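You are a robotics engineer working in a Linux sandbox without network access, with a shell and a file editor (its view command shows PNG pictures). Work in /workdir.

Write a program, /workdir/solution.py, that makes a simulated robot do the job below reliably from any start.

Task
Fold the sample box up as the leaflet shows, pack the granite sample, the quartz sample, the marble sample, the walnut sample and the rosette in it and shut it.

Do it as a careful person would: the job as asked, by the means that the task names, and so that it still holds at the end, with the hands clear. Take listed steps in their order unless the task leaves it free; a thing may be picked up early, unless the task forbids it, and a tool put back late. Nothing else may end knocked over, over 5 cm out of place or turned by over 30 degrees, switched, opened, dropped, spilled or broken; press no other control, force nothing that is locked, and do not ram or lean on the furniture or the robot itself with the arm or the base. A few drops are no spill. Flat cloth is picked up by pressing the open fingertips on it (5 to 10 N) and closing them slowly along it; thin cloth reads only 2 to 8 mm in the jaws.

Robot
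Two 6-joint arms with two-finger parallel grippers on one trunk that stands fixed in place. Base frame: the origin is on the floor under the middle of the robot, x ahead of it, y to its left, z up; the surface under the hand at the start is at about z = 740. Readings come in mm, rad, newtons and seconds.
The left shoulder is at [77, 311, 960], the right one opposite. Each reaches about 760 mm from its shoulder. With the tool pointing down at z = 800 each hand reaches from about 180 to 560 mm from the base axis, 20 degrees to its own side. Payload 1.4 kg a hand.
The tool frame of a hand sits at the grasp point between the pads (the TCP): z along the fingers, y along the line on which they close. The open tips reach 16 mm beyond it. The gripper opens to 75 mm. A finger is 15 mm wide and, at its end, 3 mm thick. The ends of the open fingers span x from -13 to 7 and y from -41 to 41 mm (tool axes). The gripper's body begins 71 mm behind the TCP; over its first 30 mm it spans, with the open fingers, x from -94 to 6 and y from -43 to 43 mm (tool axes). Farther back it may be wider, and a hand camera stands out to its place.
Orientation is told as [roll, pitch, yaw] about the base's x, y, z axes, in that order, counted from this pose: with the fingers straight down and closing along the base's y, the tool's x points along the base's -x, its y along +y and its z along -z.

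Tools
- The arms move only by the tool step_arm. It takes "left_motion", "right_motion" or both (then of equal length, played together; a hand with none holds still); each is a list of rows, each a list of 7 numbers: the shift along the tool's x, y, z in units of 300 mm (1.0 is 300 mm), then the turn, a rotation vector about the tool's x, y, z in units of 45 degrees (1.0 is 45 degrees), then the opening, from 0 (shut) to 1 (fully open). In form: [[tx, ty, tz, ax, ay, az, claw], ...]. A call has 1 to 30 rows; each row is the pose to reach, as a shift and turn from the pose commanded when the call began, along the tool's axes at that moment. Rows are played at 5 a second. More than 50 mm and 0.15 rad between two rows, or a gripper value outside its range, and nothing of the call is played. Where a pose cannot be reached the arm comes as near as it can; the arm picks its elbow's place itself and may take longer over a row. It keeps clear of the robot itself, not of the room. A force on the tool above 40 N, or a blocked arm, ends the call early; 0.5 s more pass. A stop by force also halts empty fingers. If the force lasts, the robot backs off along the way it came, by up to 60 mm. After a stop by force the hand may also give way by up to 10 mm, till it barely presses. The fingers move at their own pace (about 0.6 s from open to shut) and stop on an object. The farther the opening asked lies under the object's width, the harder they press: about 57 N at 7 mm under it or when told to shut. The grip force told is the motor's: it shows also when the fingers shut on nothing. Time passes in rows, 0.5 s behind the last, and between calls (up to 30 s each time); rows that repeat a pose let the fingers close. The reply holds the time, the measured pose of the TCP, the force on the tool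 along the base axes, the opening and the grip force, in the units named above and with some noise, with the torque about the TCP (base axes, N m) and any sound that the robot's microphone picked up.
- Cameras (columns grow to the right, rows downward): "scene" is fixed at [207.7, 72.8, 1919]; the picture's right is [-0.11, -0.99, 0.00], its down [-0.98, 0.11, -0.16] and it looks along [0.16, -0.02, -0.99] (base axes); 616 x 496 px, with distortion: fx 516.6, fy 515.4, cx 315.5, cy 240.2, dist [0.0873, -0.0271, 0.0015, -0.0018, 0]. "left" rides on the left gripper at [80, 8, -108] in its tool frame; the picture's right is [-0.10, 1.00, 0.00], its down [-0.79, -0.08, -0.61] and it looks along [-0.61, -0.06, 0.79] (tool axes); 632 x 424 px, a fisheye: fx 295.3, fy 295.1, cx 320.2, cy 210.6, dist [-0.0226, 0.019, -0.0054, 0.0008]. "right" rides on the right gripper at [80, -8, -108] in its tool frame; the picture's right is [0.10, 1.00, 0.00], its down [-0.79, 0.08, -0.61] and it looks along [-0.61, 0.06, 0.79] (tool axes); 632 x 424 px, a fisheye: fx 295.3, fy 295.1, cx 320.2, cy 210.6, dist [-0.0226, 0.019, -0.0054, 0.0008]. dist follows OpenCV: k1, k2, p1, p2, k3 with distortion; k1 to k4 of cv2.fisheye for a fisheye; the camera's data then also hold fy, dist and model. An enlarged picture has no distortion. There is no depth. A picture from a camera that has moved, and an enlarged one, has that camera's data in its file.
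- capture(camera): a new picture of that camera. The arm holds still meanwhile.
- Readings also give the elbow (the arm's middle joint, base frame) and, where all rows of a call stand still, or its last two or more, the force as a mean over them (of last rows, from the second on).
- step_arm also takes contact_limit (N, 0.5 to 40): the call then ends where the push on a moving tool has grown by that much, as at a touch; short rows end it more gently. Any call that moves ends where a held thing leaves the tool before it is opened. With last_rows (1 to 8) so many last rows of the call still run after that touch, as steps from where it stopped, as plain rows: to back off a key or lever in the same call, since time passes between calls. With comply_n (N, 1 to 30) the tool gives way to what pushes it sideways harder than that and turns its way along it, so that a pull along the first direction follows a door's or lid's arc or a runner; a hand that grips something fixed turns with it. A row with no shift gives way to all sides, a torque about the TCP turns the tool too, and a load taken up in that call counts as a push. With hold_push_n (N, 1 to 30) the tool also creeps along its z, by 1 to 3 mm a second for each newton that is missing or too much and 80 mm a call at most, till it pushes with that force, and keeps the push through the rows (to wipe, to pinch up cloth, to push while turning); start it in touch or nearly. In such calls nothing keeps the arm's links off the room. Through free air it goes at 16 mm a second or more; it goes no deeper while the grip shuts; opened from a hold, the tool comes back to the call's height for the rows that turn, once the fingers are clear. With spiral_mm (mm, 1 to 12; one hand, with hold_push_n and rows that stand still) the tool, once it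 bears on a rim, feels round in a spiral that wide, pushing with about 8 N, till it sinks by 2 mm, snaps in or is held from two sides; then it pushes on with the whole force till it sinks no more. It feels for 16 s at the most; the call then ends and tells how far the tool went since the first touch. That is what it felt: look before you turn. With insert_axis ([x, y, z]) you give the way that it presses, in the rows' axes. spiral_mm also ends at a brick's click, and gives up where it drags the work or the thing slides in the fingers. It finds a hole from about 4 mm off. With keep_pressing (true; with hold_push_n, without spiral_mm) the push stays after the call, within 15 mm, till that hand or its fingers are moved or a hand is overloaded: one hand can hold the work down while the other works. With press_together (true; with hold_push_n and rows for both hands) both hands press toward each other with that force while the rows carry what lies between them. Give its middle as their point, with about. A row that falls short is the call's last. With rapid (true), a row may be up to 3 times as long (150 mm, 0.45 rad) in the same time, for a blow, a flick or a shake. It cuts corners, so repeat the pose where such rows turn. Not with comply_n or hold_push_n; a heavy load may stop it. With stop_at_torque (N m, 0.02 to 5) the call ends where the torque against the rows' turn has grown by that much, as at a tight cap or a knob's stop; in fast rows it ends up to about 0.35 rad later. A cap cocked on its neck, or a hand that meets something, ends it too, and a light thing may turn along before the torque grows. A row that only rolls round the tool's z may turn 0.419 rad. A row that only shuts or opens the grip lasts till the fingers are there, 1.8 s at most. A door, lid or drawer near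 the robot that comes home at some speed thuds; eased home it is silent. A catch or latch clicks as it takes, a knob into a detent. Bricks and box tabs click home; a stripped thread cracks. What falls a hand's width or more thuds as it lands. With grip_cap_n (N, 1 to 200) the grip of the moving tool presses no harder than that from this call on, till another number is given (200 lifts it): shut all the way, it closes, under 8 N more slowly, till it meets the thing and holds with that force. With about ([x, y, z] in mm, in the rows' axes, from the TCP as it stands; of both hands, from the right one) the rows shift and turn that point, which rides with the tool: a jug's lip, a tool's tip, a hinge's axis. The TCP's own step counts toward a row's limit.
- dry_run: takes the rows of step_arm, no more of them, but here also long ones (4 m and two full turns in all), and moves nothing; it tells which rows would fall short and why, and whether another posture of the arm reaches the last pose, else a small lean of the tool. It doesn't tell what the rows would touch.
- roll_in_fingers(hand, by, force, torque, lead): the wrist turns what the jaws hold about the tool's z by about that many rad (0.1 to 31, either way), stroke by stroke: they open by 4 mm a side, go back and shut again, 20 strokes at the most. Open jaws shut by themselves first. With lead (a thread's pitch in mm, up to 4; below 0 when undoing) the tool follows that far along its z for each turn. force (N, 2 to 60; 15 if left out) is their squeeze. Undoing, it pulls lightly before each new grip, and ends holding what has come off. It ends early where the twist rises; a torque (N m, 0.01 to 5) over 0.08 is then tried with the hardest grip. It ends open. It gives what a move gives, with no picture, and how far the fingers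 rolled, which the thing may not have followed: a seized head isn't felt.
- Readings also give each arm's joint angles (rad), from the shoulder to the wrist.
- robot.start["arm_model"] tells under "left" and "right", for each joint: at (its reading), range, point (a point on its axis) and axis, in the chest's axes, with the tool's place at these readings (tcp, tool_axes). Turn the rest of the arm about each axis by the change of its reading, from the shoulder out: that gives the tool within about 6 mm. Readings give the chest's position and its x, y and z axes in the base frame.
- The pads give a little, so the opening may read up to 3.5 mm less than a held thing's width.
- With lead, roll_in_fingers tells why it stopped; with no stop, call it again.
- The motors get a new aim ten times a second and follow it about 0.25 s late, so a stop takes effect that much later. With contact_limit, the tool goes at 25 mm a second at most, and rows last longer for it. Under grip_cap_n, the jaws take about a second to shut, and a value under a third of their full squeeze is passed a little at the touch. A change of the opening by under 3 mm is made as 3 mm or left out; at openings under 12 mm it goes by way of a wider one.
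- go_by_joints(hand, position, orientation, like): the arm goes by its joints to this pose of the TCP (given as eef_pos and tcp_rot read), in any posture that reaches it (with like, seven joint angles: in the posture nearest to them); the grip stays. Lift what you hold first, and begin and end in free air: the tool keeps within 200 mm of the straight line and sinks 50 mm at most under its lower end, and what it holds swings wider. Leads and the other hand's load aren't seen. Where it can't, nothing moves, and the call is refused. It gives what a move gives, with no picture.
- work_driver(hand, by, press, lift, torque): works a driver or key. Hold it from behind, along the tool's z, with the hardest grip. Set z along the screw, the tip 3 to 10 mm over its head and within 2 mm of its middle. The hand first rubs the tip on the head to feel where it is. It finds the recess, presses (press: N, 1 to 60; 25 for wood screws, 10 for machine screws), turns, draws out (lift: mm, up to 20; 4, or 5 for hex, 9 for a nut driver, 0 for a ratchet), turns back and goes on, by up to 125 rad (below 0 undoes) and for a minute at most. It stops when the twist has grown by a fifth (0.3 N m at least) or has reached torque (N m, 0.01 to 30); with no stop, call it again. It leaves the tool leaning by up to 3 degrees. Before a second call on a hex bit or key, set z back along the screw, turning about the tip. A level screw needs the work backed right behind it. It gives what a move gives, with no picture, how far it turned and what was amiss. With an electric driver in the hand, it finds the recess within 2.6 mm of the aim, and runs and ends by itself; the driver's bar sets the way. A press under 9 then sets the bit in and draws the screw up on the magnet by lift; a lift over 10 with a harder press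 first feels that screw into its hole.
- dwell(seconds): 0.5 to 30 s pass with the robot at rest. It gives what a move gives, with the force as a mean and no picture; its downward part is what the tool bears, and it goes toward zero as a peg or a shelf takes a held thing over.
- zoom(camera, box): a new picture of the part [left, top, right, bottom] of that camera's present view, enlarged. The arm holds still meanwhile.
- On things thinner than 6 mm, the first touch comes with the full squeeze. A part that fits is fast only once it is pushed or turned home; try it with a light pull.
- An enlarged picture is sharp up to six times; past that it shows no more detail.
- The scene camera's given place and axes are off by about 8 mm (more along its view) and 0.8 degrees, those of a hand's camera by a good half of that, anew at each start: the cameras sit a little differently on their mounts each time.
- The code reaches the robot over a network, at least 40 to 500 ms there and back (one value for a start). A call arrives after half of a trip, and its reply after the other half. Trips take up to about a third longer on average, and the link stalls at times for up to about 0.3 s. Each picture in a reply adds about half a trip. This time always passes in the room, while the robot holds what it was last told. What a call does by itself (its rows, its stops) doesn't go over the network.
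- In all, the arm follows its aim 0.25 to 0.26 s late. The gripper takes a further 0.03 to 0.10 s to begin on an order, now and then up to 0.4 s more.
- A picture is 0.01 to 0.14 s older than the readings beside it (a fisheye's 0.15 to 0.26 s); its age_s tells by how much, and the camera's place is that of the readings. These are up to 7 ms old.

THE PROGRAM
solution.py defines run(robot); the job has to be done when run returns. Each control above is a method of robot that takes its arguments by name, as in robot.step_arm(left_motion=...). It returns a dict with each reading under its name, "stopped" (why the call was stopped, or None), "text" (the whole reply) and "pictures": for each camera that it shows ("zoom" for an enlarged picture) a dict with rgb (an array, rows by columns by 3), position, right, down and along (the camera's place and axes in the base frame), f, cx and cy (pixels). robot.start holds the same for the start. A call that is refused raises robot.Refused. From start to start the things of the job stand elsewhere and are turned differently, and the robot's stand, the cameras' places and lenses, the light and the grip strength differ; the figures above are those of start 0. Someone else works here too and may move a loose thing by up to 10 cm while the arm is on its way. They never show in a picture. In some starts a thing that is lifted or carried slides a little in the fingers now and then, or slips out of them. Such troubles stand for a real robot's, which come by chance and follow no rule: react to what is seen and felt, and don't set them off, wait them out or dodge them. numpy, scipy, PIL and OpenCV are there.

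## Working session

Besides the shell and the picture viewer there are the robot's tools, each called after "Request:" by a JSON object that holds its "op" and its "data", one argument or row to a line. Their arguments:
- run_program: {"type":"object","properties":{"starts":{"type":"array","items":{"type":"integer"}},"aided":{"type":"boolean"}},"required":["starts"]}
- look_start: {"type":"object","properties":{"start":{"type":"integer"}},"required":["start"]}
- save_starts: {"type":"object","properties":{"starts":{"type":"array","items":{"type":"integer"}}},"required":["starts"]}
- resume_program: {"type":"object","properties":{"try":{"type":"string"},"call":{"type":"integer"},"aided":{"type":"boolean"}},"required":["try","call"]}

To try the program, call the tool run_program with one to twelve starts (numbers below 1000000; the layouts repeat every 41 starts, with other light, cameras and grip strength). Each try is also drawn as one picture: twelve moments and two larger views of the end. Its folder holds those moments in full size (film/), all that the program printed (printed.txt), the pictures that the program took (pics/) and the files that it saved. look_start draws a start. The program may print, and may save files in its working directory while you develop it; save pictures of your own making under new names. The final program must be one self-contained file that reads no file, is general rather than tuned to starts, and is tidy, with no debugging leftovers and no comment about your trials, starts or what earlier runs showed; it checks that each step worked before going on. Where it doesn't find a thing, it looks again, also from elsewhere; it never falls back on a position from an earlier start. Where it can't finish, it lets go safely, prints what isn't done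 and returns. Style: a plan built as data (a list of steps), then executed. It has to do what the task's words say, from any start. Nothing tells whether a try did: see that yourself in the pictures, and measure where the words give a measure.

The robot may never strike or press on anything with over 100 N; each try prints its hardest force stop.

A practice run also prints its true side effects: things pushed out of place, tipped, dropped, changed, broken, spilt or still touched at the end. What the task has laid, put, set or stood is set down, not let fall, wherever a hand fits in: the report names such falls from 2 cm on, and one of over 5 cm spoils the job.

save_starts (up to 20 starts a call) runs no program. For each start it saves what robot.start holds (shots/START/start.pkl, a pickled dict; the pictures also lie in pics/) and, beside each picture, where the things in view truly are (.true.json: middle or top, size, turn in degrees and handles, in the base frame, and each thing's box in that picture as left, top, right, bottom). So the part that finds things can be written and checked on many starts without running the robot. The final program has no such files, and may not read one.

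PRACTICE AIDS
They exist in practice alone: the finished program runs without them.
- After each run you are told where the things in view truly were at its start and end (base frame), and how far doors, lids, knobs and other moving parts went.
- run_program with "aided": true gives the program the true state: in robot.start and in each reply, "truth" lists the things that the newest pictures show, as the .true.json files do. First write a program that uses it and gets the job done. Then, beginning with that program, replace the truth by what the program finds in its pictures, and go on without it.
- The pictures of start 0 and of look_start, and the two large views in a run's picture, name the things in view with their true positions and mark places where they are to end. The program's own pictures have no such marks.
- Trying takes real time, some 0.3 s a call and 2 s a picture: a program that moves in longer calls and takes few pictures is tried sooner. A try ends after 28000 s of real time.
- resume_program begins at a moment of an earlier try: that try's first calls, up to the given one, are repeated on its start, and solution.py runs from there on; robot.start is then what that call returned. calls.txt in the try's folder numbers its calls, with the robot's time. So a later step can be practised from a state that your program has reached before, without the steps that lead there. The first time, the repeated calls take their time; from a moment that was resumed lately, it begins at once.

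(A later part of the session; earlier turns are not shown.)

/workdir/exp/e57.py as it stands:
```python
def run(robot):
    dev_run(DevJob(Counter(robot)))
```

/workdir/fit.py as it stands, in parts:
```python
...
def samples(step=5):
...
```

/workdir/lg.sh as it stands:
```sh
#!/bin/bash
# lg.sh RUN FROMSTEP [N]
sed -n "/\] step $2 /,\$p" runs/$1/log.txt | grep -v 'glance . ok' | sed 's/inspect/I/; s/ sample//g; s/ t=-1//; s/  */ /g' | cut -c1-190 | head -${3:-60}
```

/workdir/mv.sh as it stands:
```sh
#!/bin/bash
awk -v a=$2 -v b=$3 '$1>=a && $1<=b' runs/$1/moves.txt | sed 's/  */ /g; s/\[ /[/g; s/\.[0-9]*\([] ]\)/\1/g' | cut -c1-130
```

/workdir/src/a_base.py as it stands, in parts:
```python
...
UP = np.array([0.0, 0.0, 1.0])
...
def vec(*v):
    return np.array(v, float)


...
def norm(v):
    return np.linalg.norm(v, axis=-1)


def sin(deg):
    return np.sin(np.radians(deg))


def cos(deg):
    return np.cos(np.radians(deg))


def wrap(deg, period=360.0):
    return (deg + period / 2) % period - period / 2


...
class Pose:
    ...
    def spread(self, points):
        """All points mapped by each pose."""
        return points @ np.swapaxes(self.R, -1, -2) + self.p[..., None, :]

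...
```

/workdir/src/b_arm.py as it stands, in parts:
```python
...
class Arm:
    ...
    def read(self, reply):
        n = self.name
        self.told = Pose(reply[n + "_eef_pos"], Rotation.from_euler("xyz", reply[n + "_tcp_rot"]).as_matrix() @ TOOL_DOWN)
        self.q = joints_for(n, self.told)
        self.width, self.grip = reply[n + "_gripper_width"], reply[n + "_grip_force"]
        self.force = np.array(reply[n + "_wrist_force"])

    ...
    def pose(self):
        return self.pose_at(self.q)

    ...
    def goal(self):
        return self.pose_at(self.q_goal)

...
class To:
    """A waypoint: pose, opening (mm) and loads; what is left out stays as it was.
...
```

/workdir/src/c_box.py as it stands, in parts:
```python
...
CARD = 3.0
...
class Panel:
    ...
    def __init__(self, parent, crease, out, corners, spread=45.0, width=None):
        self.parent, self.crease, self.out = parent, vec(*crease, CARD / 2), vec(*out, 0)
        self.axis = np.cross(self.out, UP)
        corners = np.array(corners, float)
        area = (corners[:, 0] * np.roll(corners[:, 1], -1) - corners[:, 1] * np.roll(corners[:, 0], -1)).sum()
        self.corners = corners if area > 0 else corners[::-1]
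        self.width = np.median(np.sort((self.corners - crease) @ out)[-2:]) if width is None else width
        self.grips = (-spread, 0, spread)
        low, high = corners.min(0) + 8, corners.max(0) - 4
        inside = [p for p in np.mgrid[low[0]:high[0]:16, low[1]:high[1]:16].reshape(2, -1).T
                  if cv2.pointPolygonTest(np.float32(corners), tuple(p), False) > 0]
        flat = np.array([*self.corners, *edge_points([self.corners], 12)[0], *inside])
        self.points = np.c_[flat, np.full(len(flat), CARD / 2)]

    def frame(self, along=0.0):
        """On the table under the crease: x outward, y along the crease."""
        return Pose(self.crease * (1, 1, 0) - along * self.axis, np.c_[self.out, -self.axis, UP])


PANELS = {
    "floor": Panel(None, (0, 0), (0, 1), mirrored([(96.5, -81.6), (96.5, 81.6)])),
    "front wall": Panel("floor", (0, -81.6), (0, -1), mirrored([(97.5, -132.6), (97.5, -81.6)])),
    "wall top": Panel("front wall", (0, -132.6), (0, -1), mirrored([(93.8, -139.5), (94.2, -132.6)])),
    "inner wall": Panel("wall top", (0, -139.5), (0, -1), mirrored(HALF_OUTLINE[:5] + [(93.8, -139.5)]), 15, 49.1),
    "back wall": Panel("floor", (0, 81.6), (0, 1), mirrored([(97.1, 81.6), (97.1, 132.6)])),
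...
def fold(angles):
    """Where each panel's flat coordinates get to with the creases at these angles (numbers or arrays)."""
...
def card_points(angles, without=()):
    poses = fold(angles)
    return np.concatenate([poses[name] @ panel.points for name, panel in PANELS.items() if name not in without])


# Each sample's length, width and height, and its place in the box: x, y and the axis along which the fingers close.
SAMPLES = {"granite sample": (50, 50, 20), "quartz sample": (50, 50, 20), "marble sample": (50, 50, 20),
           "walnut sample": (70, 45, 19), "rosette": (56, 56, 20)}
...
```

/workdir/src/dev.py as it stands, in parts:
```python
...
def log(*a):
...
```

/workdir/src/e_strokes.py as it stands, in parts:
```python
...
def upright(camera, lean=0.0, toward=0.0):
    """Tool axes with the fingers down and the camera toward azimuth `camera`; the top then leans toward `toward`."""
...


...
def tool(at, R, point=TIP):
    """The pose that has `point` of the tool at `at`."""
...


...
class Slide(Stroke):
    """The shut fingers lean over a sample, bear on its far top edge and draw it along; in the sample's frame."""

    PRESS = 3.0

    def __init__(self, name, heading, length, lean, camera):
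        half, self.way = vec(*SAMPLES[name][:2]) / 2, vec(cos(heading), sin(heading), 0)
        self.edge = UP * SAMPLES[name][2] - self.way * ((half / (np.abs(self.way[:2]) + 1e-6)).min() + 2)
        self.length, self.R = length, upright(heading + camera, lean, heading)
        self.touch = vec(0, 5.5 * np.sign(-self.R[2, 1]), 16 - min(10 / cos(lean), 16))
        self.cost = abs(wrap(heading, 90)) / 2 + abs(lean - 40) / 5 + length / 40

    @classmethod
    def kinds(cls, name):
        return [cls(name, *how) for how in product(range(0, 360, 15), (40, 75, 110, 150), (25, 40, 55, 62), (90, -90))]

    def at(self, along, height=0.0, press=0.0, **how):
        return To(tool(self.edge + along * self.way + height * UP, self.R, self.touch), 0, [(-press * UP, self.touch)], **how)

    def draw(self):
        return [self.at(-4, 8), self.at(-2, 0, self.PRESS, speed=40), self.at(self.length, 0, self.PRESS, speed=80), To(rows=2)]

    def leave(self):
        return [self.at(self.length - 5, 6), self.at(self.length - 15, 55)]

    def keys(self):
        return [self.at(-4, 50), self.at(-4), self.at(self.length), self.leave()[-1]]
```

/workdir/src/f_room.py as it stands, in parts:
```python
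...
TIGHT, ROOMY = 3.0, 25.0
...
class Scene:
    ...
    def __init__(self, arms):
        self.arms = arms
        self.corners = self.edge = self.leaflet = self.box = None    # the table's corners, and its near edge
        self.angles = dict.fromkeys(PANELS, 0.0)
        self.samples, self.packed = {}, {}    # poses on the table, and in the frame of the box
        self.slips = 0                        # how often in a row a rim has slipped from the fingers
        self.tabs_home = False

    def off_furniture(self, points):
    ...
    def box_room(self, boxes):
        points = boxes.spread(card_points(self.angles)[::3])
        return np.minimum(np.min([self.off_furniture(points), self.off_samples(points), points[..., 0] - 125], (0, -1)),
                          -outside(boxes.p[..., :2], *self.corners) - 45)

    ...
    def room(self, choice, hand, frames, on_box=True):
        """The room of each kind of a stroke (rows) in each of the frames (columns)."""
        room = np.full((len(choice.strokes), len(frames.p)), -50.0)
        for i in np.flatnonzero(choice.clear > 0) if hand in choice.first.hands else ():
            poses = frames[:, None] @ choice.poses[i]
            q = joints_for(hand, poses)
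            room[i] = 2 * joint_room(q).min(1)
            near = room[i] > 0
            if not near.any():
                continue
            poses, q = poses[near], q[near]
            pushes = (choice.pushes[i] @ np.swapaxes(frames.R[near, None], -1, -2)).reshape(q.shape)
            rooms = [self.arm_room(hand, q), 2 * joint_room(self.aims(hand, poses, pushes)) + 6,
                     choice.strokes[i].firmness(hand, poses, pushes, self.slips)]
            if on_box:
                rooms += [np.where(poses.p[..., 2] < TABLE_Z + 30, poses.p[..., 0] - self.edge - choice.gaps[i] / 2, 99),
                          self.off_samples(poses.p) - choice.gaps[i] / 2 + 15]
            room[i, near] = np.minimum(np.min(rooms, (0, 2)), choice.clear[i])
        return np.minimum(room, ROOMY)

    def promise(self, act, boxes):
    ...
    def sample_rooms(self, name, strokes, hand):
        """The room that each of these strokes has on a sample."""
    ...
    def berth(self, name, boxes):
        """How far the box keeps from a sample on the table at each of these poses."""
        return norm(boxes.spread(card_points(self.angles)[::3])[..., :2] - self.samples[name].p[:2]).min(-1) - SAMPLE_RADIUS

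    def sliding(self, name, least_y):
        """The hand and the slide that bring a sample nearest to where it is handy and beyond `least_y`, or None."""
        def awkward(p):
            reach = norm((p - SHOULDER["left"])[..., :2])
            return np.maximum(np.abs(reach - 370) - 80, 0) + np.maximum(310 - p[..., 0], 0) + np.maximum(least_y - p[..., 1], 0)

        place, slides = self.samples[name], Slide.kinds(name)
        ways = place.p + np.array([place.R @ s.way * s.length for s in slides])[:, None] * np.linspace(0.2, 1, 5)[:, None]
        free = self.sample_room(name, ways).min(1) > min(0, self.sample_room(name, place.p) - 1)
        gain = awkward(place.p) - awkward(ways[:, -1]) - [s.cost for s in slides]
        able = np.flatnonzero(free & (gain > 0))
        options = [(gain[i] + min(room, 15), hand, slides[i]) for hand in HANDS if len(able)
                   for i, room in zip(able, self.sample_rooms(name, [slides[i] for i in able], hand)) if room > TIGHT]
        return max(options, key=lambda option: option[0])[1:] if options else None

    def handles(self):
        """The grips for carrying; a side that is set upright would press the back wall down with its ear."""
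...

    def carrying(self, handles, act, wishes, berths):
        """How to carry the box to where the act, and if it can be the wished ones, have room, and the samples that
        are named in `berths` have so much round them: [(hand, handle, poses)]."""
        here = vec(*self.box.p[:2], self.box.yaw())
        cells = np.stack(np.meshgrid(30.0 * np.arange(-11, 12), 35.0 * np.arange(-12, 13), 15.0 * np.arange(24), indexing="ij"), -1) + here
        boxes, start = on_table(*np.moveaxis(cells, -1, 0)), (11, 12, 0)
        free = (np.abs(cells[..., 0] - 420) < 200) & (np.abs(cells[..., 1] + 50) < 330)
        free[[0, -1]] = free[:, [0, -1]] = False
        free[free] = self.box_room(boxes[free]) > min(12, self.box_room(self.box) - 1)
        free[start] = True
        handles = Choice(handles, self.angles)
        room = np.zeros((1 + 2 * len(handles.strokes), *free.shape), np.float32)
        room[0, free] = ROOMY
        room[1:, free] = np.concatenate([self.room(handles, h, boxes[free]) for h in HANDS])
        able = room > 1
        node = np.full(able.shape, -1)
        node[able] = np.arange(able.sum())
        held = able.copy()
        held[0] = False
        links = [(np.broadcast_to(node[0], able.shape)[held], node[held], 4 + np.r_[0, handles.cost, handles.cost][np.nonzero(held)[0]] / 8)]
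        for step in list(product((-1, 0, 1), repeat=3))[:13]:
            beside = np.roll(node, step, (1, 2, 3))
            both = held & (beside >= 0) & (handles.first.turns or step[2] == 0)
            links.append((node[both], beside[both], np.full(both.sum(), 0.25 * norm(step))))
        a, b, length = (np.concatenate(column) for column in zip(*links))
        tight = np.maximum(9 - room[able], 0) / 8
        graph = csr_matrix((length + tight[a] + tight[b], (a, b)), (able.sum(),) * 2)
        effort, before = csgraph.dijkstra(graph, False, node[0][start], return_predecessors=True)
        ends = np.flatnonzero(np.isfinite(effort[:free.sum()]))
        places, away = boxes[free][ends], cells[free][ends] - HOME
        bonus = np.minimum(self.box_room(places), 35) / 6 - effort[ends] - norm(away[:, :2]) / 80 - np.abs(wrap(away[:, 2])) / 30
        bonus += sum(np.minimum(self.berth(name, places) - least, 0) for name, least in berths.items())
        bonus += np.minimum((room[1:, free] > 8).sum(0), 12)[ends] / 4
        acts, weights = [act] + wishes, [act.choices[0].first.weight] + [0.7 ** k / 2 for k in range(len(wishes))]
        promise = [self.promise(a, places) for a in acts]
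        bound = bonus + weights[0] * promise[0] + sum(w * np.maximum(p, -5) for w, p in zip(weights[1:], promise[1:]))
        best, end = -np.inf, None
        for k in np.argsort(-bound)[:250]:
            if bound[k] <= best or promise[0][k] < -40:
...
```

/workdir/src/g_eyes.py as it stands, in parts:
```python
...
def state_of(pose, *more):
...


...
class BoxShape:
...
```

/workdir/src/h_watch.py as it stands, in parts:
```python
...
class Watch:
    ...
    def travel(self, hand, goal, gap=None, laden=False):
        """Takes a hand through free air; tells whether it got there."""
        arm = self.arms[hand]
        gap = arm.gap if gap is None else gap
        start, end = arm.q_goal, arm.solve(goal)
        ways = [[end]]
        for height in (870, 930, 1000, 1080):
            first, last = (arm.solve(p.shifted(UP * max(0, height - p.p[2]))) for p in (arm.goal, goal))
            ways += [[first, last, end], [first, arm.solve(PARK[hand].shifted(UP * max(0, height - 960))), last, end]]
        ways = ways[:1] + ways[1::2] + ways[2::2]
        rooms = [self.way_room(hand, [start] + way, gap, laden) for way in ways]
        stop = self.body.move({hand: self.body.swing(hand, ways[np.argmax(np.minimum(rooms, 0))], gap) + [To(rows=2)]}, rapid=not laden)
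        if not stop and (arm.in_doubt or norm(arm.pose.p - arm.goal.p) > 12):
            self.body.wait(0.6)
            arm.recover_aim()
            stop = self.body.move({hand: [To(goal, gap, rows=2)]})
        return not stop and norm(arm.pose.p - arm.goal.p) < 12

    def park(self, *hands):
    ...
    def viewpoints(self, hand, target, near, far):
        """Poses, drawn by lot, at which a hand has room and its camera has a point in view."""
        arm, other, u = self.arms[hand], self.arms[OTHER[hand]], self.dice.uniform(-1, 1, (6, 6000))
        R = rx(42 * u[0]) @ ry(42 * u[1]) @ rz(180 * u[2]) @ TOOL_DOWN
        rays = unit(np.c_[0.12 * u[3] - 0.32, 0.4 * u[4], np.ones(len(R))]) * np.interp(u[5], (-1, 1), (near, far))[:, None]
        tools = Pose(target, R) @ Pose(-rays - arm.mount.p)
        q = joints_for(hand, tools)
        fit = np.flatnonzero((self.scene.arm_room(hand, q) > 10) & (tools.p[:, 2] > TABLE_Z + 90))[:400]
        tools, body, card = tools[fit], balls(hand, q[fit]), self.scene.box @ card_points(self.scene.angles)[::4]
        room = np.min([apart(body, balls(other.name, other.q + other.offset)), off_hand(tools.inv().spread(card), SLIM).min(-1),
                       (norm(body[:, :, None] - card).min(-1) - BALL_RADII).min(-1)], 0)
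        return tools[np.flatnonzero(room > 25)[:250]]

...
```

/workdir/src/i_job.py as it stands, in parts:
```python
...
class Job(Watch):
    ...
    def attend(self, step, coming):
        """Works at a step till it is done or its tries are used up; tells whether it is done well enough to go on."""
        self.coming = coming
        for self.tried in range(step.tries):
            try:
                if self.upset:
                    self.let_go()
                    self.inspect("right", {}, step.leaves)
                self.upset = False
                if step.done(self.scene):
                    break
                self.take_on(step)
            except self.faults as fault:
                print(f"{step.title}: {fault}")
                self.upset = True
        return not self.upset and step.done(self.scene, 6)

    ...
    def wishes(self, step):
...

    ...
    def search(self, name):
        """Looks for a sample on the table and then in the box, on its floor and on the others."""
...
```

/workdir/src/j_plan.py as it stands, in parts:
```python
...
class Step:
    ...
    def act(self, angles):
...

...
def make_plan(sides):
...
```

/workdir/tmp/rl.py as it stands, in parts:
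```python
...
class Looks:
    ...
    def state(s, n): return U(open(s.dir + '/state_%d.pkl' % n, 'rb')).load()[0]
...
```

Request:
{"op": "run_program", "data": {
  "starts": [69,76],
  "aided": true
}}

```text
start 69: the program ran to its end; ended at 146 s after 95 calls; force stops 0; side effects: none; picture: runs/115_start69/film.png
truly, at the start (base frame, mm): sample box middle [414.0, -168.0, 741.0], turned -169.0 degrees; granite sample middle [258.0, 75.0, 750.0], turned -124.0 degrees; sample box inside top [414.0, -170.0, 743.0], turned -169.0 degrees; quartz sample middle [482.0, 96.0, 750.0], turned -68.0 degrees; marble sample middle [575.0, 130.0, 750.0], turned -91.0 degrees; walnut sample middle [356.0, 185.0, 749.0], turned 147.0 degrees; rosette middle [478.0, 190.0, 750.0], turned -149.0 degrees; sample box right front ear middle [274.0, -85.0, 741.0], turned to -0.0 degrees (shut 90.0, open 0.0); sample box front wall middle [394.0, -63.0, 741.0], turned to -0.0 degrees (shut 90.0, open 0.0); sample box wall top middle [389.0, -34.0, 741.0], turned to -0.0 degrees (shut 90.0, open 0.0); sample box inner wall middle [384.0, -7.0, 741.0], turned to -0.0 degrees (shut 90.0, open 0.0); sample box right side middle [294.0, -191.0, 741.0], turned to 0.0 degrees (shut 90.0, open 0.0); sample box left front ear middle [514.0, -40.0, 741.0], turned to -0.0 degrees (shut 90.0, open 0.0); sample box right back ear middle [314.0, -296.0, 741.0], turned to 0.0 degrees (shut 90.0, open 0.0); sample box back wall middle [434.0, -274.0, 741.0], turned to -0.0 degrees (shut 90.0, open 0.0); sample box left side middle [534.0, -146.0, 741.0], turned to 0.0 degrees (shut 90.0, open 0.0)
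truly, at the end (base frame, mm): sample box middle [414.0, -168.0, 741.0], turned -169.0 degrees; granite sample middle [294.0, 111.0, 750.0], turned -127.0 degrees; sample box inside top [414.0, -170.0, 743.0], turned -169.0 degrees; quartz sample middle [466.0, 142.0, 750.0], turned -68.0 degrees; marble sample middle [568.0, 154.0, 750.0], turned -95.0 degrees; walnut sample middle [387.0, 230.0, 749.0], turned 148.0 degrees; rosette middle [477.0, 240.0, 750.0], turned -148.0 degrees; sample box inner wall middle [384.0, -7.0, 741.0], turned to -0.0 degrees (shut 90.0, open 0.0); sample box wall top middle [389.0, -34.0, 741.0], turned to -0.0 degrees (shut 90.0, open 0.0); sample box left front ear middle [514.0, -40.0, 741.0], turned to -0.0 degrees (shut 90.0, open 0.0); sample box front wall middle [394.0, -63.0, 741.0], turned to -0.0 degrees (shut 90.0, open 0.0); sample box right lid wing middle [344.0, -398.0, 741.0], turned to 0.0 degrees (shut 90.0, open 0.0); sample box right back ear middle [314.0, -296.0, 741.0], turned to 0.0 degrees (shut 90.0, open 0.0); sample box right front ear middle [274.0, -85.0, 741.0], turned to -0.0 degrees (shut 90.0, open 0.0); sample box lid flap middle [471.0, -470.0, 741.0], turned to 0.0 degrees (shut 90.0, open 0.0); sample box left side middle [534.0, -146.0, 741.0], turned to 0.0 degrees (shut 90.0, open 0.0)
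truly, parts that move: sample box right front ear turns from 90 (shut) to 0 (open) degrees: -0 at the start, -0 to -0 on the way, -0 at the end; sample box front wall turns from 90 (shut) to 0 (open) degrees: -0 at the start, -0 to -0 on the way, -0 at the end; sample box wall top turns from 90 (shut) to 0 (open) degrees: -0 at the start, -0 to -0 on the way, -0 at the end; sample box inner wall turns from 90 (shut) to 0 (open) degrees: -0 at the start, -0 to -0 on the way, -0 at the end; sample box right side turns from 90 (shut) to 0 (open) degrees: 0 at the start, 0 to 0 on the way, 0 at the end; sample box left front ear turns from 90 (shut) to 0 (open) degrees: -0 at the start, -0 to -0 on the way, -0 at the end; sample box right back ear turns from 90 (shut) to 0 (open) degrees: 0 at the start, 0 to 0 on the way, 0 at the end; sample box back wall turns from 90 (shut) to 0 (open) degrees: -0 at the start, -0 to -0 on the way, -0 at the end
granite sample 40 6 [45.1 39.6  0. ] [[258.0, 75.0, 750.0]] [[294.0, 111.0, 750.0]] [-2.  -1.   3.4]
marble sample 55 6 [-12.5  58.7   0. ] [[575.0, 130.0, 750.0]] [[568.0, 154.0, 750.0]] [-10.8  -3.5   3.6]
walnut sample 25 5 [33.5 49.8  0. ] [[356.0, 185.0, 749.0]] [[387.0, 230.0, 749.0]] [-1.2 -1.7  3.5]
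rosette 40 9 [-2.4 60.   0. ] [[478.0, 190.0, 750.0]] [[477.0, 240.0, 750.0]] [-0.1 -2.1  5.5]
quartz sample 40 4 [-22.   55.8   0. ] [[482.0, 96.0, 750.0]] [[466.0, 142.0, 750.0]] [ 1.2 -1.   0.1]

start 76: the program ran to its end; ended at 144 s after 89 calls; force stops 0; side effects: none; picture: runs/115_start76/film.png
truly, at the start (base frame, mm): sample box middle [461.0, -154.0, 741.0], turned -154.0 degrees; granite sample middle [454.0, 117.0, 750.0], turned 165.0 degrees; sample box inside top [461.0, -155.0, 743.0], turned -154.0 degrees; quartz sample middle [684.0, 137.0, 750.0], turned -4.0 degrees; marble sample middle [565.0, 126.0, 750.0], turned 105.0 degrees; walnut sample middle [584.0, 305.0, 749.0], turned -108.0 degrees; rosette middle [482.0, 259.0, 750.0], turned -136.0 degrees; sample box right front ear middle [304.0, -109.0, 741.0], turned to -0.0 degrees (shut 90.0, open 0.0); sample box right side middle [350.0, -206.0, 741.0], turned to 0.0 degrees (shut 90.0, open 0.0); sample box front wall middle [414.0, -57.0, 741.0], turned to -0.0 degrees (shut 90.0, open 0.0); sample box wall top middle [402.0, -31.0, 741.0], turned to -0.0 degrees (shut 90.0, open 0.0); sample box inner wall middle [390.0, -5.0, 741.0], turned to -0.0 degrees (shut 90.0, open 0.0); sample box right back ear middle [397.0, -303.0, 741.0], turned to 0.0 degrees (shut 90.0, open 0.0); sample box back wall middle [507.0, -251.0, 741.0], turned to -0.0 degrees (shut 90.0, open 0.0); sample box left front ear middle [524.0, -4.0, 741.0], turned to -0.0 degrees (shut 90.0, open 0.0); sample box left side middle [571.0, -101.0, 741.0], turned to 0.0 degrees (shut 90.0, open 0.0)
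truly, at the end (base frame, mm): sample box middle [461.0, -154.0, 741.0], turned -154.0 degrees; granite sample middle [429.0, 166.0, 750.0], turned 165.0 degrees; sample box inside top [461.0, -155.0, 743.0], turned -154.0 degrees; quartz sample middle [639.0, 169.0, 750.0], turned -4.0 degrees; marble sample middle [554.0, 168.0, 750.0], turned 104.0 degrees; walnut sample middle [549.0, 344.0, 749.0], turned -107.0 degrees; rosette middle [458.0, 304.0, 750.0], turned -136.0 degrees; sample box left front ear middle [524.0, -4.0, 741.0], turned to -0.0 degrees (shut 90.0, open 0.0); sample box left side middle [571.0, -101.0, 741.0], turned to 0.0 degrees (shut 90.0, open 0.0); sample box inner wall middle [390.0, -5.0, 741.0], turned to -0.0 degrees (shut 90.0, open 0.0); sample box wall top middle [402.0, -31.0, 741.0], turned to -0.0 degrees (shut 90.0, open 0.0); sample box right lid wing middle [451.0, -394.0, 741.0], turned to 0.0 degrees (shut 90.0, open 0.0); sample box right back ear middle [397.0, -303.0, 741.0], turned to 0.0 degrees (shut 90.0, open 0.0); sample box front wall middle [414.0, -57.0, 741.0], turned to -0.0 degrees (shut 90.0, open 0.0); sample box right side middle [350.0, -206.0, 741.0], turned to 0.0 degrees (shut 90.0, open 0.0); sample box lid middle [551.0, -343.0, 741.0], turned to 0.0 degrees (shut 90.0, open 0.0)
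truly, parts that move: sample box right front ear turns from 90 (shut) to 0 (open) degrees: -0 at the start, -0 to -0 on the way, -0 at the end; sample box right side turns from 90 (shut) to 0 (open) degrees: 0 at the start, 0 to 0 on the way, 0 at the end; sample box front wall turns from 90 (shut) to 0 (open) degrees: -0 at the start, -0 to -0 on the way, -0 at the end; sample box wall top turns from 90 (shut) to 0 (open) degrees: -0 at the start, -0 to -0 on the way, -0 at the end; sample box inner wall turns from 90 (shut) to 0 (open) degrees: -0 at the start, -0 to -0 on the way, -0 at the end; sample box right back ear turns from 90 (shut) to 0 (open) degrees: 0 at the start, 0 to 0 on the way, 0 at the end; sample box back wall turns from 90 (shut) to 0 (open) degrees: -0 at the start, -0 to -0 on the way, -0 at the end; sample box left front ear turns from 90 (shut) to 0 (open) degrees: -0 at the start, -0 to -0 on the way, -0 at the end
granite sample 40 6 [-30.6  51.6   0. ] [[454.0, 117.0, 750.0]] [[429.0, 166.0, 750.0]] [ 1.7 -1.8  3. ]
marble sample 55 6 [-17.   57.5   0. ] [[565.0, 126.0, 750.0]] [[554.0, 168.0, 750.0]] [ 1.9 -1.   2.4]
walnut sample 25 5 [-40.7  44.    0. ] [[584.0, 305.0, 749.0]] [[549.0, 344.0, 749.0]] [ 3.7 -0.2  2.3]
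rosette 40 9 [-30.7  51.6   0. ] [[482.0, 259.0, 750.0]] [[458.0, 304.0, 750.0]] [ 1.5 -1.9  5.9]
quartz sample 40 4 [-50.7  32.1   0. ] [[684.0, 137.0, 750.0]] [[639.0, 169.0, 750.0]] [ 4.2 -1.4  1.8]
```

```bash
cd /workdir; python3 - <<'E'
import glob,re
for f in sorted(glob.glob('runs/114_start*/log.txt')+glob.glob('runs/109_start*/log.txt')):
    L=open(f).read().split('\n'); step=''
    for i,l in enumerate(L):
        m=re.search(r'\] step (.*)',l)
        if m: step=m[1]
        if 'out of reach' in l and '114_start70' not in f: print(f[5:16],step[:28],'|',l.strip()[:34],'|',L[i-1].strip()[:30],'|',L[i+1].strip()[:30])
E
```

```text
109_start46 19 fold the left back ear in | <356 step_arm ['r'] 7 rows: None | | #354 glance r ok moved -1,1/0. | #358 glance l ok moved -0,-1/-
109_start54 19 fold the left back ear in | <380 step_arm ['r'] 7 rows: None | | #377 glance r ok moved -1,-3/0 | #382 glance l ok moved -0,2/-0
109_start55 19 fold the left back ear in | <371 step_arm ['r'] 7 rows: None | | #367 glance r ok moved -0,-1/- | #373 glance l ok moved -4,1/-0
109_start55 23 roll the inner wall in | <495 step_arm ['r'] 7 rows: None | | <463 step_arm ['l'] 4 rows: st | <497 step_arm ['r'] 2 rows: No
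109_start55 23 roll the inner wall in | <497 step_arm ['r'] 2 rows: None | | <495 step_arm ['r'] 7 rows: No | #499 inspect x4 box [ 449. -23
109_start55 23 roll the inner wall in (t | <559 step_arm ['r'] 7 rows: None | | begin l Roll(side=-1,alon=-58, | <561 step_arm ['r'] 2 rows: No
109_start55 23 roll the inner wall in (t | <561 step_arm ['r'] 2 rows: None | | <559 step_arm ['r'] 7 rows: No | #569 inspect x3 box [ 421. -16
109_start62 19 fold the left back ear in | <526 step_arm ['r'] 7 rows: None | | #523 glance r ok moved 0,-0/-0 | #528 glance l ok moved -0,1/-0
109_start63 23 roll the inner wall in | <620 step_arm ['l'] 20 rows: None  | <564 step_arm ['l'] 12 rows: s | <622 step_arm ['l'] 23 rows: N
109_start63 23 roll the inner wall in | <622 step_arm ['l'] 23 rows: None  | <620 step_arm ['l'] 20 rows: N | <625 step_arm ['l'] 4 rows: No
109_start63 23 roll the inner wall in | <625 step_arm ['l'] 4 rows: None | | <622 step_arm ['l'] 23 rows: N | #635 inspect x3 box [ 426. -19
114_start65 19 fold the left back ear in | <545 step_arm ['r'] 7 rows: None | | #543 glance r ok moved 1,1/-0. | #547 glance l ok moved 1,4/0.3
114_start69  | <55 step_arm ['r'] 17 rows: None | |  | <57 step_arm ['r'] 11 rows: No
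114_start69  | <57 step_arm ['r'] 11 rows: None | | <55 step_arm ['r'] 17 rows: No | <60 step_arm ['r'] 8 rows: Non
114_start69  | <60 step_arm ['r'] 8 rows: None |  | <57 step_arm ['r'] 11 rows: No | <62 step_arm ['r'] 10 rows: No
114_start69  | <62 step_arm ['r'] 10 rows: None | | <60 step_arm ['r'] 8 rows: Non | <65 step_arm ['r'] 10 rows: No
114_start69  | <65 step_arm ['r'] 10 rows: None | | <62 step_arm ['r'] 10 rows: No | #69 hunt gra [266.  77. -34.] 
114_start69 19 fold the left back ear in | <365 step_arm ['r'] 7 rows: None | | #362 glance r ok moved -3,0/-0 | #367 glance l ok moved -1,1/-0
114_start73 19 fold the left back ear in | <381 step_arm ['r'] 7 rows: None | | #378 glance r ok moved 0,1/-0. | #383 glance l ok moved -2,1/-0
114_start73 29 shut the lid | <646 step_arm ['r'] 15 rows: None  | #645 l : RW=97 RS=89 RFE=90 WT | #647 r : RW=97 RS=90 RFE=90 WT
114_start75  | <18 step_arm ['l'] 6 rows: None |  |  | <20 step_arm ['l'] 2 rows: Non
114_start75  | <20 step_arm ['l'] 2 rows: None |  | <18 step_arm ['l'] 6 rows: Non | <34 step_arm ['l'] 6 rows: Non
114_start77 19 fold the left back ear in | <374 step_arm ['r'] 7 rows: None | | #371 glance r ok moved -2,-1/0 | #376 glance l ok moved 0,1/-0.
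114_start78  | <30 step_arm ['l'] 7 rows: None |  |  | <32 step_arm ['l'] 2 rows: Non
114_start78  | <32 step_arm ['l'] 2 rows: None |  | <30 step_arm ['l'] 7 rows: Non | <56 step_arm ['r'] 7 rows: Non
114_start78  | <56 step_arm ['r'] 7 rows: None |  | <32 step_arm ['l'] 2 rows: Non | <58 step_arm ['r'] 2 rows: Non
114_start78  | <58 step_arm ['r'] 2 rows: None |  | <56 step_arm ['r'] 7 rows: Non | #71 hunt ros [551. 101.  25.] 
114_start78 19 fold the left back ear in | <422 step_arm ['r'] 7 rows: None | | #419 glance r ok moved -0,0/-0 | #424 glance l ok moved -3,1/-0
```

```bash
cd /workdir; python3 - <<'E'
def sub(f,a,b):
    s=open(f).read(); assert s.count(a)==1,(f,a,s.count(a)); open(f,'w').write(s.replace(a,b))
sub('src/e_strokes.py','''    """The shut fingers lean over a sample, bear on its far top edge and draw it along; in the sample's frame."""

    PRESS = 3.0

    def __init__(self, name, heading, length, lean, camera):
        half, self.way = vec(*SAMPLES[name][:2]) / 2, vec(cos(heading), sin(heading), 0)
        self.edge = UP * SAMPLES[name][2] - self.way * ((half / (np.abs(self.way[:2]) + 1e-6)).min() + 2)
        self.length, self.R = length, upright(heading + camera, lean, heading)
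        self.touch = vec(0, 5.5 * np.sign(-self.R[2, 1]), 16 - min(10 / cos(lean), 16))
        self.cost = abs(wrap(heading, 90)) / 2 + abs(lean - 40) / 5 + length / 40

    @classmethod
    def kinds(cls, name):
        return [cls(name, *how) for how in product(range(0, 360, 15), (40, 75, 110, 150), (25, 40, 55, 62), (90, -90))]

    def at(self, along, height=0.0, press=0.0, **how):
        return To(tool(self.edge + along * self.way + height * UP, self.R, self.touch), 0, [(-press * UP, self.touch)], **how)

    def draw(self):
        return [self.at(-4, 8), self.at(-2, 0, self.PRESS, speed=40), self.at(self.length, 0, self.PRESS, speed=80), To(rows=2)]
''','''    """The shut fingers lean over a sample, bear on its far top edge or on its top, and draw it along; in the sample's frame."""

    def __init__(self, name, heading, length, camera, lean, on_top):
        half, self.way = vec(*SAMPLES[name][:2]) / 2, vec(cos(heading), sin(heading), 0)
        self.length, self.R = length, upright(heading + camera, lean, heading)
        under = np.sign(-self.R[2, 1])
        if on_top:
            back, self.touch, self.press, self.cost = -10, vec(0, 3 * under, 16), 6.0, 12
        else:
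            back, self.touch = (half / (np.abs(self.way[:2]) + 1e-6)).min() + 2, vec(0, 5.5 * under, 16 - min(10 / cos(lean), 16))
            self.press, self.cost = 3.0, abs(wrap(heading, 90)) / 2
        self.place = UP * SAMPLES[name][2] - back * self.way
        self.cost += abs(lean - 40) / 5 + length / 40

    @classmethod
    def kinds(cls, name):
        leans = [(25, False), (40, False), (55, False), (62, False), (25, True), (40, True), (52, True)]
        return [cls(name, *how, *lean) for how in product(range(0, 360, 15), (40, 75, 110, 150), (90, -90)) for lean in leans]

    def at(self, along, height=0.0, press=0.0, **how):
        return To(tool(self.place + along * self.way + height * UP, self.R, self.touch), 0, [(-press * UP, self.touch)], **how)

    def draw(self):
        return [self.at(-4, 8), self.at(-2, 0, self.press, speed=40), self.at(self.length, 0, self.press, speed=80), To(rows=2)]
''')
sub('src/f_room.py','''        self.tabs_home = False
''','''        self.refused = []                     # poses that a hand has failed to get to
        self.tabs_home = False
''')
sub('src/f_room.py','''            room[i, near] = np.minimum(np.min(rooms, (0, 2)), choice.clear[i])
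        return np.minimum(room, ROOMY)
''','''            room[i, near] = np.minimum(np.min(rooms, (0, 2)), min(choice.clear[i], ROOMY)) - 12 * self.refusals(poses[:, 0])
        return room

    def refusals(self, poses):
        return sum((norm(poses.p - pose.p) < 30) & ((poses.R * pose.R).sum((-1, -2)) > 2.9) for pose in self.refused)
''')
sub('src/h_watch.py','''        return not stop and norm(arm.pose.p - arm.goal.p) < 12
''','''        if stop or norm(arm.pose.p - arm.goal.p) > 12:
            self.scene.refused.append(goal)
            return False
        return True
''')
sub('src/i_job.py','''        self.coming = coming
        for self.tried''','''        self.coming, self.scene.refused = coming, []
        for self.tried''')
sub('src/c_box.py','''        self.points = np.c_[flat, np.full(len(flat), CARD / 2)]
''','''        self.points = np.c_[flat, np.full(len(flat), CARD / 2)]
        self.few = np.r_[self.points[:len(corners)], self.points[len(corners)::4]]
''')
sub('src/c_box.py','''# Each sample's length''','''def few_card_points(angles):
    return np.concatenate([pose @ PANELS[name].few for name, pose in fold(angles).items()])


# Each sample's length''')
sub('src/f_room.py','points = boxes.spread(card_points(self.angles)[::3])','points = boxes.spread(few_card_points(self.angles))')
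sub('src/f_room.py','norm(boxes.spread(card_points(self.angles)[::3])[..., :2]','norm(boxes.spread(few_card_points(self.angles))[..., :2]')
sub('src/h_watch.py','self.scene.box @ card_points(self.scene.angles)[::4]','self.scene.box @ few_card_points(self.scene.angles)')
sub('src/f_room.py','''        free[free] = self.box_room(boxes[free]) > min(12, self.box_room(self.box) - 1)
        free[start] = True
''','''        free[start] = True
        leeway = np.full(free.shape, -99.0)
        leeway[free] = self.box_room(boxes[free])
        free &= leeway > min(-3, leeway[start] - 1)
''')
sub('src/f_room.py','''        tight = np.maximum(9 - room[able], 0) / 8
''','''        tight = np.maximum(9 - room[able], 0) / 8 + (np.maximum(12 - leeway, 0) * held)[able] / 10
''')
sub('src/f_room.py','''        ends = np.flatnonzero(np.isfinite(effort[:free.sum()]))
''','''        ends = np.flatnonzero(np.isfinite(effort[:free.sum()]) & (leeway[free] > min(12, leeway[start] - 1)))
''')
sub('src/f_room.py','bonus = np.minimum(self.box_room(places), 35) / 6','bonus = np.minimum(leeway[free][ends], 35) / 6')
E
./mk.sh exp/e57.py; cd tmp; cat > fx.py <<'E'
from rl import *
import time,re
def load(run,n):
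    job=Looks(run).state(n); sc=job.scene; job.shape=BoxShape(sc)
    for k,v in (('refused',[]),('tabs_home',False)):
        if not hasattr(sc,k): setattr(sc,k,v)
    return job,sc
def show(legs):
    print(legs and [(h[0],state_of(b[0])[:3].round(),state_of(b[-1])[:3].round(),len(b)) for h,_,b in legs])
E
python3 - <<'E'
from fx import *
print(len(few_card_points({})))
job,sc=load('114_start72',179); plan=make_plan(['right','left']); job.coming=plan[7:]; step=plan[6]
t=time.time(); legs=sc.carrying(sc.handles(),step.act(sc.angles),job.wishes(step),{}); show(legs); print(time.time()-t,[[sc.box_room(b).round() for b in l[2]] for l in legs])
job,sc=load('114_start72',142); job.coming=plan[3:]; step=plan[2]
t=time.time(); legs=sc.carrying(sc.handles(),step.act(sc.angles),job.wishes(step),{}); show(legs); print(time.time()-t,[[sc.box_room(b).round() for b in l[2]] for l in legs])
for run,n,name in (('114_start70',600,'granite sample'),('114_start70',632,'granite sample'),('109_start51',577,'marble sample')):
    job,sc=load(run,n); t=time.time(); w=sc.sliding(name,-999)
    print(w and (w[0],w[1].length,(sc.samples[name].R@w[1].way).round(2),w[1].press,round(np.degrees(np.arccos(-w[1].R[2,2]))),sc.sample_rooms(name,[w[1]],w[0])),time.time()-t)
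E
```

```text
314
[('r', array([ 334., -353.,  -94.]), array([ 364., -248., -169.]), 6)]
2.266003370285034 [[np.float64(13.0), np.float64(1.0), np.float64(21.0), np.float64(47.0), np.float64(59.0), np.float64(38.0)]]
[('r', array([ 391., -215.,  176.]), array([ 331., -355.,  -94.]), 7)]
2.7693989276885986 [[np.float64(-8.0), np.float64(40.0), np.float64(41.0), np.float64(31.0), np.float64(23.0), np.float64(-0.0), np.float64(10.0)]]
('right', 150, array([ 0.9, -0.4,  0. ]), 6.0, 25, array([5.])) 0.7464773654937744
('left', 40, array([1. , 0.1, 0. ]), 6.0, 40, array([23.2])) 0.6898009777069092
('left', 150, array([-0.9,  0.3,  0. ]), 6.0, 52, array([25.])) 0.6081783771514893
```

```bash
cd /workdir; sed -i 's/options = \[(gain\[i\] + min(room, 15), hand/options = [(gain[i] + 5 * min(room, 15), hand/' src/f_room.py; for s in 65 69 66; do n=$(grep click runs/114_start$s/log.txt | sed 's/.*<\([0-9]*\) .*/\1/' | head -1); echo "== $s $n"; grep click runs/114_start$s/log.txt; ./mv.sh 114_start$s $((n-17)) $((n+3)); done
```

```text
== 65 665
    <665 step_arm ['l'] 3 rows: None | heard: click, click>
648 r tip [-108 48 88 ] goal [-106 50 91] F [2 0 -2] w 44.5/44 g 0 
650 r tip [97 -8 30] goal [93 -10 32] F [4 1 9] w 2.9/0 g 58 
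651 l tip [-60 -54 54] goal [-58 -65 47] F [-1 0 6] w 48.9/48 g 2 
652 r tip [103 -8 93] goal [107 -10 91] F [-5 -1 -0] w 44.5/44 g 0 
654 r tip [69 104 97] goal [68 110 99] F [-0 2 -0] w 0.0/0 g 45 
655 l tip [-59 -55 54] goal [-58 -66 50] F [0 -2 17] w 40.0/38 g 10 
657 l tip [-59 -57 52] goal [-58 -66 49] F [-1 -0 16] w 39.5/38 g 8 
659 l tip [-60 -58 48] goal [-58 -66 46] F [0 -1 18] w 38.0/36 g 10 
661 l tip [-55 -67 28] goal [-58 -70 33] F [-0 -1 25] w 29.6/28 g 8 
663 l tip [-54 -71 22] goal [-58 -77 16] F [-2 -4 29] w 8.6/0 g 59 
664 l tip [-54 -71 22] goal [-58 -77 16] F [-2 -5 28] w 8.6/0 g 59 
665 l tip [-54 -74 15] goal [-58 -77 16] F [-1 -4 30] w 9.9/0 g 9 
667 r tip [121 150 109] goal [123 153 109] F [-2 1 -1] w 0.0/0 g 45 
668 l tip [-61 -76 100] goal [-58 -81 96] F [0 0 -2] w 70.2/70 g 0 
== 69 516
    <516 dwell [] 0 rows: None | heard: click, click>
499 r tip [-8 19 94] goal [-5 20 90] F [2 0 -2] w 0.0/0 g 42 
501 r tip [-96 50 38 ] goal [-93 50 32] F [-2 0 0 ] w 2.7/0 g 47 
502 r tip [-110 50 95] goal [-106 50 91] F [-4 0 -2] w 44.1/44 g 0 
504 r tip [94 -10 34] goal [93 -10 32] F [3 -0 10] w 2.7/0 g 54 
505 l tip [-58 -62 50] goal [-58 -65 47] F [0 -0 6] w 49.1/48 g 2 
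506 r tip [101 -9 93] goal [106 -10 91] F [0 -2 -2] w 44.1/44 g 0 
508 r tip [66 104 100] goal [68 109 99] F [-1 1 -1] w 0.0/0 g 37 
509 l tip [-54 -63 46] goal [-58 -66 50] F [-1 0 13] w 39.4/38 g 5 
511 l tip [-52 -69 31] goal [-58 -67 41] F [-1 -1 19] w 33.9/34 g 6 
513 l tip [-53 -70 22] goal [-58 -77 16] F [-0 -7 27] w 22.6/0 g 44 
514 l tip [-54 -73 23] goal [-58 -77 16] F [-0 -4 26] w 15.6/0 g 38 
515 l tip [-54 -81 15] goal [-58 -77 16] F [0 -1 28] w 9.0/0 g 16 
517 r tip [119 151 111 ] goal [123 152 109] F [-1 0 1] w 0.0/0 g 37 
518 l tip [-59 -81 97] goal [-58 -81 96] F [4 -7 -1] w 69.8/70 g 0 
== 66 515
    <515 step_arm ['l'] 1 rows: None | heard: click, click>
498 l tip [59 -61 50] goal [58 -65 47] F [-2 -1 8] w 48.7/48 g 4 
499 r tip [-108 -7 89] goal [-106 -10 91] F [-6 -3 -0] w 44.0/44 g 0 
501 r tip [76 108 92] goal [68 110 99] F [0 1 -2 ] w 0.0/0 g 35 
502 l tip [55 -64 45] goal [58 -66 50] F [1 -0 14] w 39.6/38 g 6 
504 l tip [64 -68 43] goal [64 -68 43] F [-1 1 3 ] w 33.9/33 g 3 stopped in row 6 (left hand): the held thing left the tool; the c
506 l tip [63 -69 43] goal [63 -69 43] F [3 -2 3] w 29.0/31 g 2 stopped in row 5 (left hand): the held thing left the tool; the co
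508 l tip [53 -73 24] goal [58 -68 38] F [6 2 28] w 30.8/32 g 6 
510 l tip [41 -84 14 ] goal [58 -77 16] F [3 -2 25] w 9.2/0 g 48 
511 l tip [41 -84 13] goal [58 -77 16] F [4 -2 25] w 9.2/0 g 48 
512 l tip [43 -86 9] goal [58 -77 16] F [5 -2 27] w 9.8/0 g 9 
514 l tip [43 -85 10] goal [58 -77 16] F [2 -1 28] w 9.7/0 g 50 
515 l tip [43 -85 10] goal [58 -77 16] F [1 1 29] w 10.1/0 g 8 
517 r tip [122 152 109] goal [123 154 108] F [-2 0 0] w 0.0/0 g 35 
518 l tip [52 -83 84] goal [58 -81 96] F [1 -1 -1] w 69.7/70 g 0 
```

```bash
cd /workdir; ./lg.sh 114_start66 24 48; ./lg.sh 114_start76 26 16;  ./lg.sh 114_start73 24 12; ./lg.sh 114_start77 24 12
```

```text
[533 cpu=403] step 24 pack the granite
 carry r Pinch 89 [ 407. -76. -170.] -> [ 347. -41. -125.]
 #540 I x1 box [ 347. -38. -124.] err 1,-0/-0.2
 #543 spot gra [-4.1 3.4] err [-5.8 4. ] [610.0, 139.0, 750.0]
 #546 spot gra [7.1 3.3] err [-4.8 1.6] [518.0, 95.0, 750.0]
 slide granite () True
[546 cpu=410] step 24 pack the granite (try 2)
 #548 spot gra [1.2 0.7] err [-3.5 2.3] [518.0, 95.0, 750.0]
 held gra w 49.7 [-6.4 0.2 -0.2] [ 0. 0.9 -0.1]
 #559 spot gra [ 9.2 13.4] err [6.1 9.9] [403.0, -7.0, 753.0]
[559 cpu=411] step 24 pack the granite (try 3)
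 #573 hunt qua [347. 273. 7.] ros [629. 300. -4.] mar [408. 142. 2.] wal [515. 193. 61.] gra [ 521. -681. 3.]
[573 cpu=419] step 24 pack the granite (try 4)
 #576 spot gra [ -4.2 -16.2] err [ 108.4 -689.4] [403.0, -7.0, 753.0]
 #579 spot gra [-31.8 -16.6] err [ 37.2 -561.2] [403.0, -7.0, 753.0]
 slide granite () True
[579 cpu=420] step 24 pack the granite (try 5)
 #581 spot gra None None [403.0, -7.0, 753.0]
 #607 hunt qua [347. 273. 8.] mar [409. 141. 2.] ros [629. 299. -4.] wal [513. 193. 63.]
 slide granite () True
[607 cpu=444] step 24 pack the granite (try 6)
 #633 hunt qua [347. 273. 8.] mar [409. 142. 1.] ros [629. 300. -4.] wal [513. 194. 63.]
 #641 I x2 box [ 347. -38. -125.] err 0,-0/-0.5
 #641 spot gra [62.1 31.2] err [0.6 1.3] [403.0, -7.0, 753.0]
[641 cpu=472] step 25 pack the quartz
 #644 spot qua None None [290.0, 271.0, 750.0]
[644 cpu=472] step 25 pack the quartz (try 2)
 #658 hunt qua [295. 272. 7.] ros [629. 301. -4.] mar [409. 142. 2.] wal [514. 194. 63.]
[658 cpu=480] step 25 pack the quartz (try 3)
 #660 spot qua [-1.1 -0.5] err [-2.1 1. ] [290.0, 271.0, 750.0]
 held qua w 49.7 [-2.7 0.1 0. ] [ 0. -1.1 -0.1]
 #673 spot qua [ 1.3 -1.4] err [-1.6 -1.1] [338.0, -107.0, 753.0]
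[673 cpu=481] step 26 pack the marble
 #675 spot mar [-0.7 -0.3] err [-1.6 1. ] [404.0, 142.0, 750.0]
 held mar w 49.7 [-2.1 0.2 0.5] [-0.1 0.6 -0. ]
 #686 spot mar [2.6 1.5] err [ 0. -1.] [371.0, -56.0, 753.0]
[686 cpu=482] step 27 pack the walnut
 #688 spot wal [-3.2 0.5] err [-3.1 1. ] [508.0, 195.0, 749.0]
 held wal w 44.1 [-0.7 0.3 1. ] [-0.1 -1.3 -0.1]
 #701 spot wal [0.2 0.1] err [-1.9 -1.9] [340.0, 12.0, 752.0]
[701 cpu=483] step 28 pack the rosette
 #703 spot ros [-4.4 -3.4] err [-8.2 -2.5] [626.0, 302.0, 750.0]
 #706 spot ros [2.2 0.8] err [-4.6 -1.3] [475.0, 312.0, 750.0]
 slide rosette () True
[706 cpu=484] step 28 pack the rosette (try 2)
 #708 spot ros [1.6 4.6] err [-3. 3.3] [475.0, 312.0, 750.0]
 held ros w 55.2 [ 0.2 -0.8 0.7] [-0.7 -0. 0.1]
 #720 spot ros [ 0.6 -0.8] err [-1.8 -1.1] [294.0, -56.0, 753.0]
[564 cpu=258] step 26 pack the marble
 #566 spot mar [-1.2 1.6] err [-3.6 2.1] [565.0, 126.0, 750.0]
[571 t=1505 cpu=258] step 26 pack the marble (try 2)
 #573 spot mar None None [511.0, 155.0, 750.0]
[573 cpu=258] step 26 pack the marble (try 3)
 #587 hunt ros [478. 266. -45.] wal [581. 314. 73.] mar [509. 163. 15.]
[587 cpu=267] step 26 pack the marble (try 4)
 #589 spot mar [-0.5 -0.4] err [-4.7 1.2] [511.0, 155.0, 750.0]
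 held mar w 49.7 [-2.3 0.1 -0.2] [ 0. 0.3 -0.1]
 #600 spot mar [ 0.1 -0.2] err [-3.3 -2.3] [410.0, -44.0, 753.0]
[600 cpu=268] step 27 pack the walnut
 #602 spot wal [-2.1 0.6] err [-6.9 3. ] [584.0, 305.0, 749.0]
 held wal w 44.3 [-2.6 0.3 -3.4] [-0.1 -0.2 -0.1]
 #616 spot wal [1.2 2. ] err [-1.6 -0.9] [374.0, 23.0, 752.0]
[616 cpu=269] step 28 pack the rosette
 carry r Pinch 89 [ 380. -25. -121.] -> [ 440. -25. -136.]
[529 cpu=337] step 24 pack the granite
 carry r Pinch 89 [ 418. -108. -154.] -> [ 358. -38. -139.]
 #537 I x1 box [ 357. -42. -139.] err 1,-1/0.7
 #540 spot gra [-3.1 -0.1] err [320.3 94.4] [292.0, 125.0, 750.0]
 #543 spot gra [ 4.6 -0.1] err [178.8 128.1] [292.0, 125.0, 750.0]
 slide granite () True
[543 cpu=343] step 24 pack the granite (try 2)
 #545 spot gra [2. 1.3] err [180.8 129.4] [292.0, 125.0, 750.0]
 <549 step_arm ['l'] 4 rows: stopped in row 4 (left hand): the held thing left the tool; | >
[550 t=1580 cpu=344] step 24 pack the granite (try 3)
 #554 spot gra [-0.4 5.1] err [180.4 134.5] [292.0, 125.0, 750.0]
 held gra w 49.5 [-2. -0.3 1.6] [ 0. -0.8 0.1]
[534 cpu=288] step 24 pack the granite
 carry r Pinch 89 [ 386. -97. -156.] -> [ 326. -62. -141.]
 #541 I x1 box [ 324. -61. -141.] err -0,-2/0.7
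 #544 spot gra None None [518.0, 49.0, 750.0]
[544 cpu=293] step 24 pack the granite (try 2)
 #558 hunt wal [271. 198. 49.] ros [556. -22. 7.] qua [492. 186. -7.] gra [507. 46. 20.] mar [575. 80. -1.]
[558 cpu=308] step 24 pack the granite (try 3)
 #560 spot gra [-1.7 2.5] err [-4.6 1.8] [518.0, 49.0, 750.0]
 held gra w 49.7 [-1. 0.1 0.2] [-0.1 -1. -0. ]
 #574 spot gra [1.2 0.7] err [-3.8 -2.1] [402.0, -51.0, 753.0]
[574 cpu=309] step 25 pack the quartz
 #576 spot qua [-1.1 -1.3] err [-7.3 1.7] [506.0, 185.0, 750.0]
```

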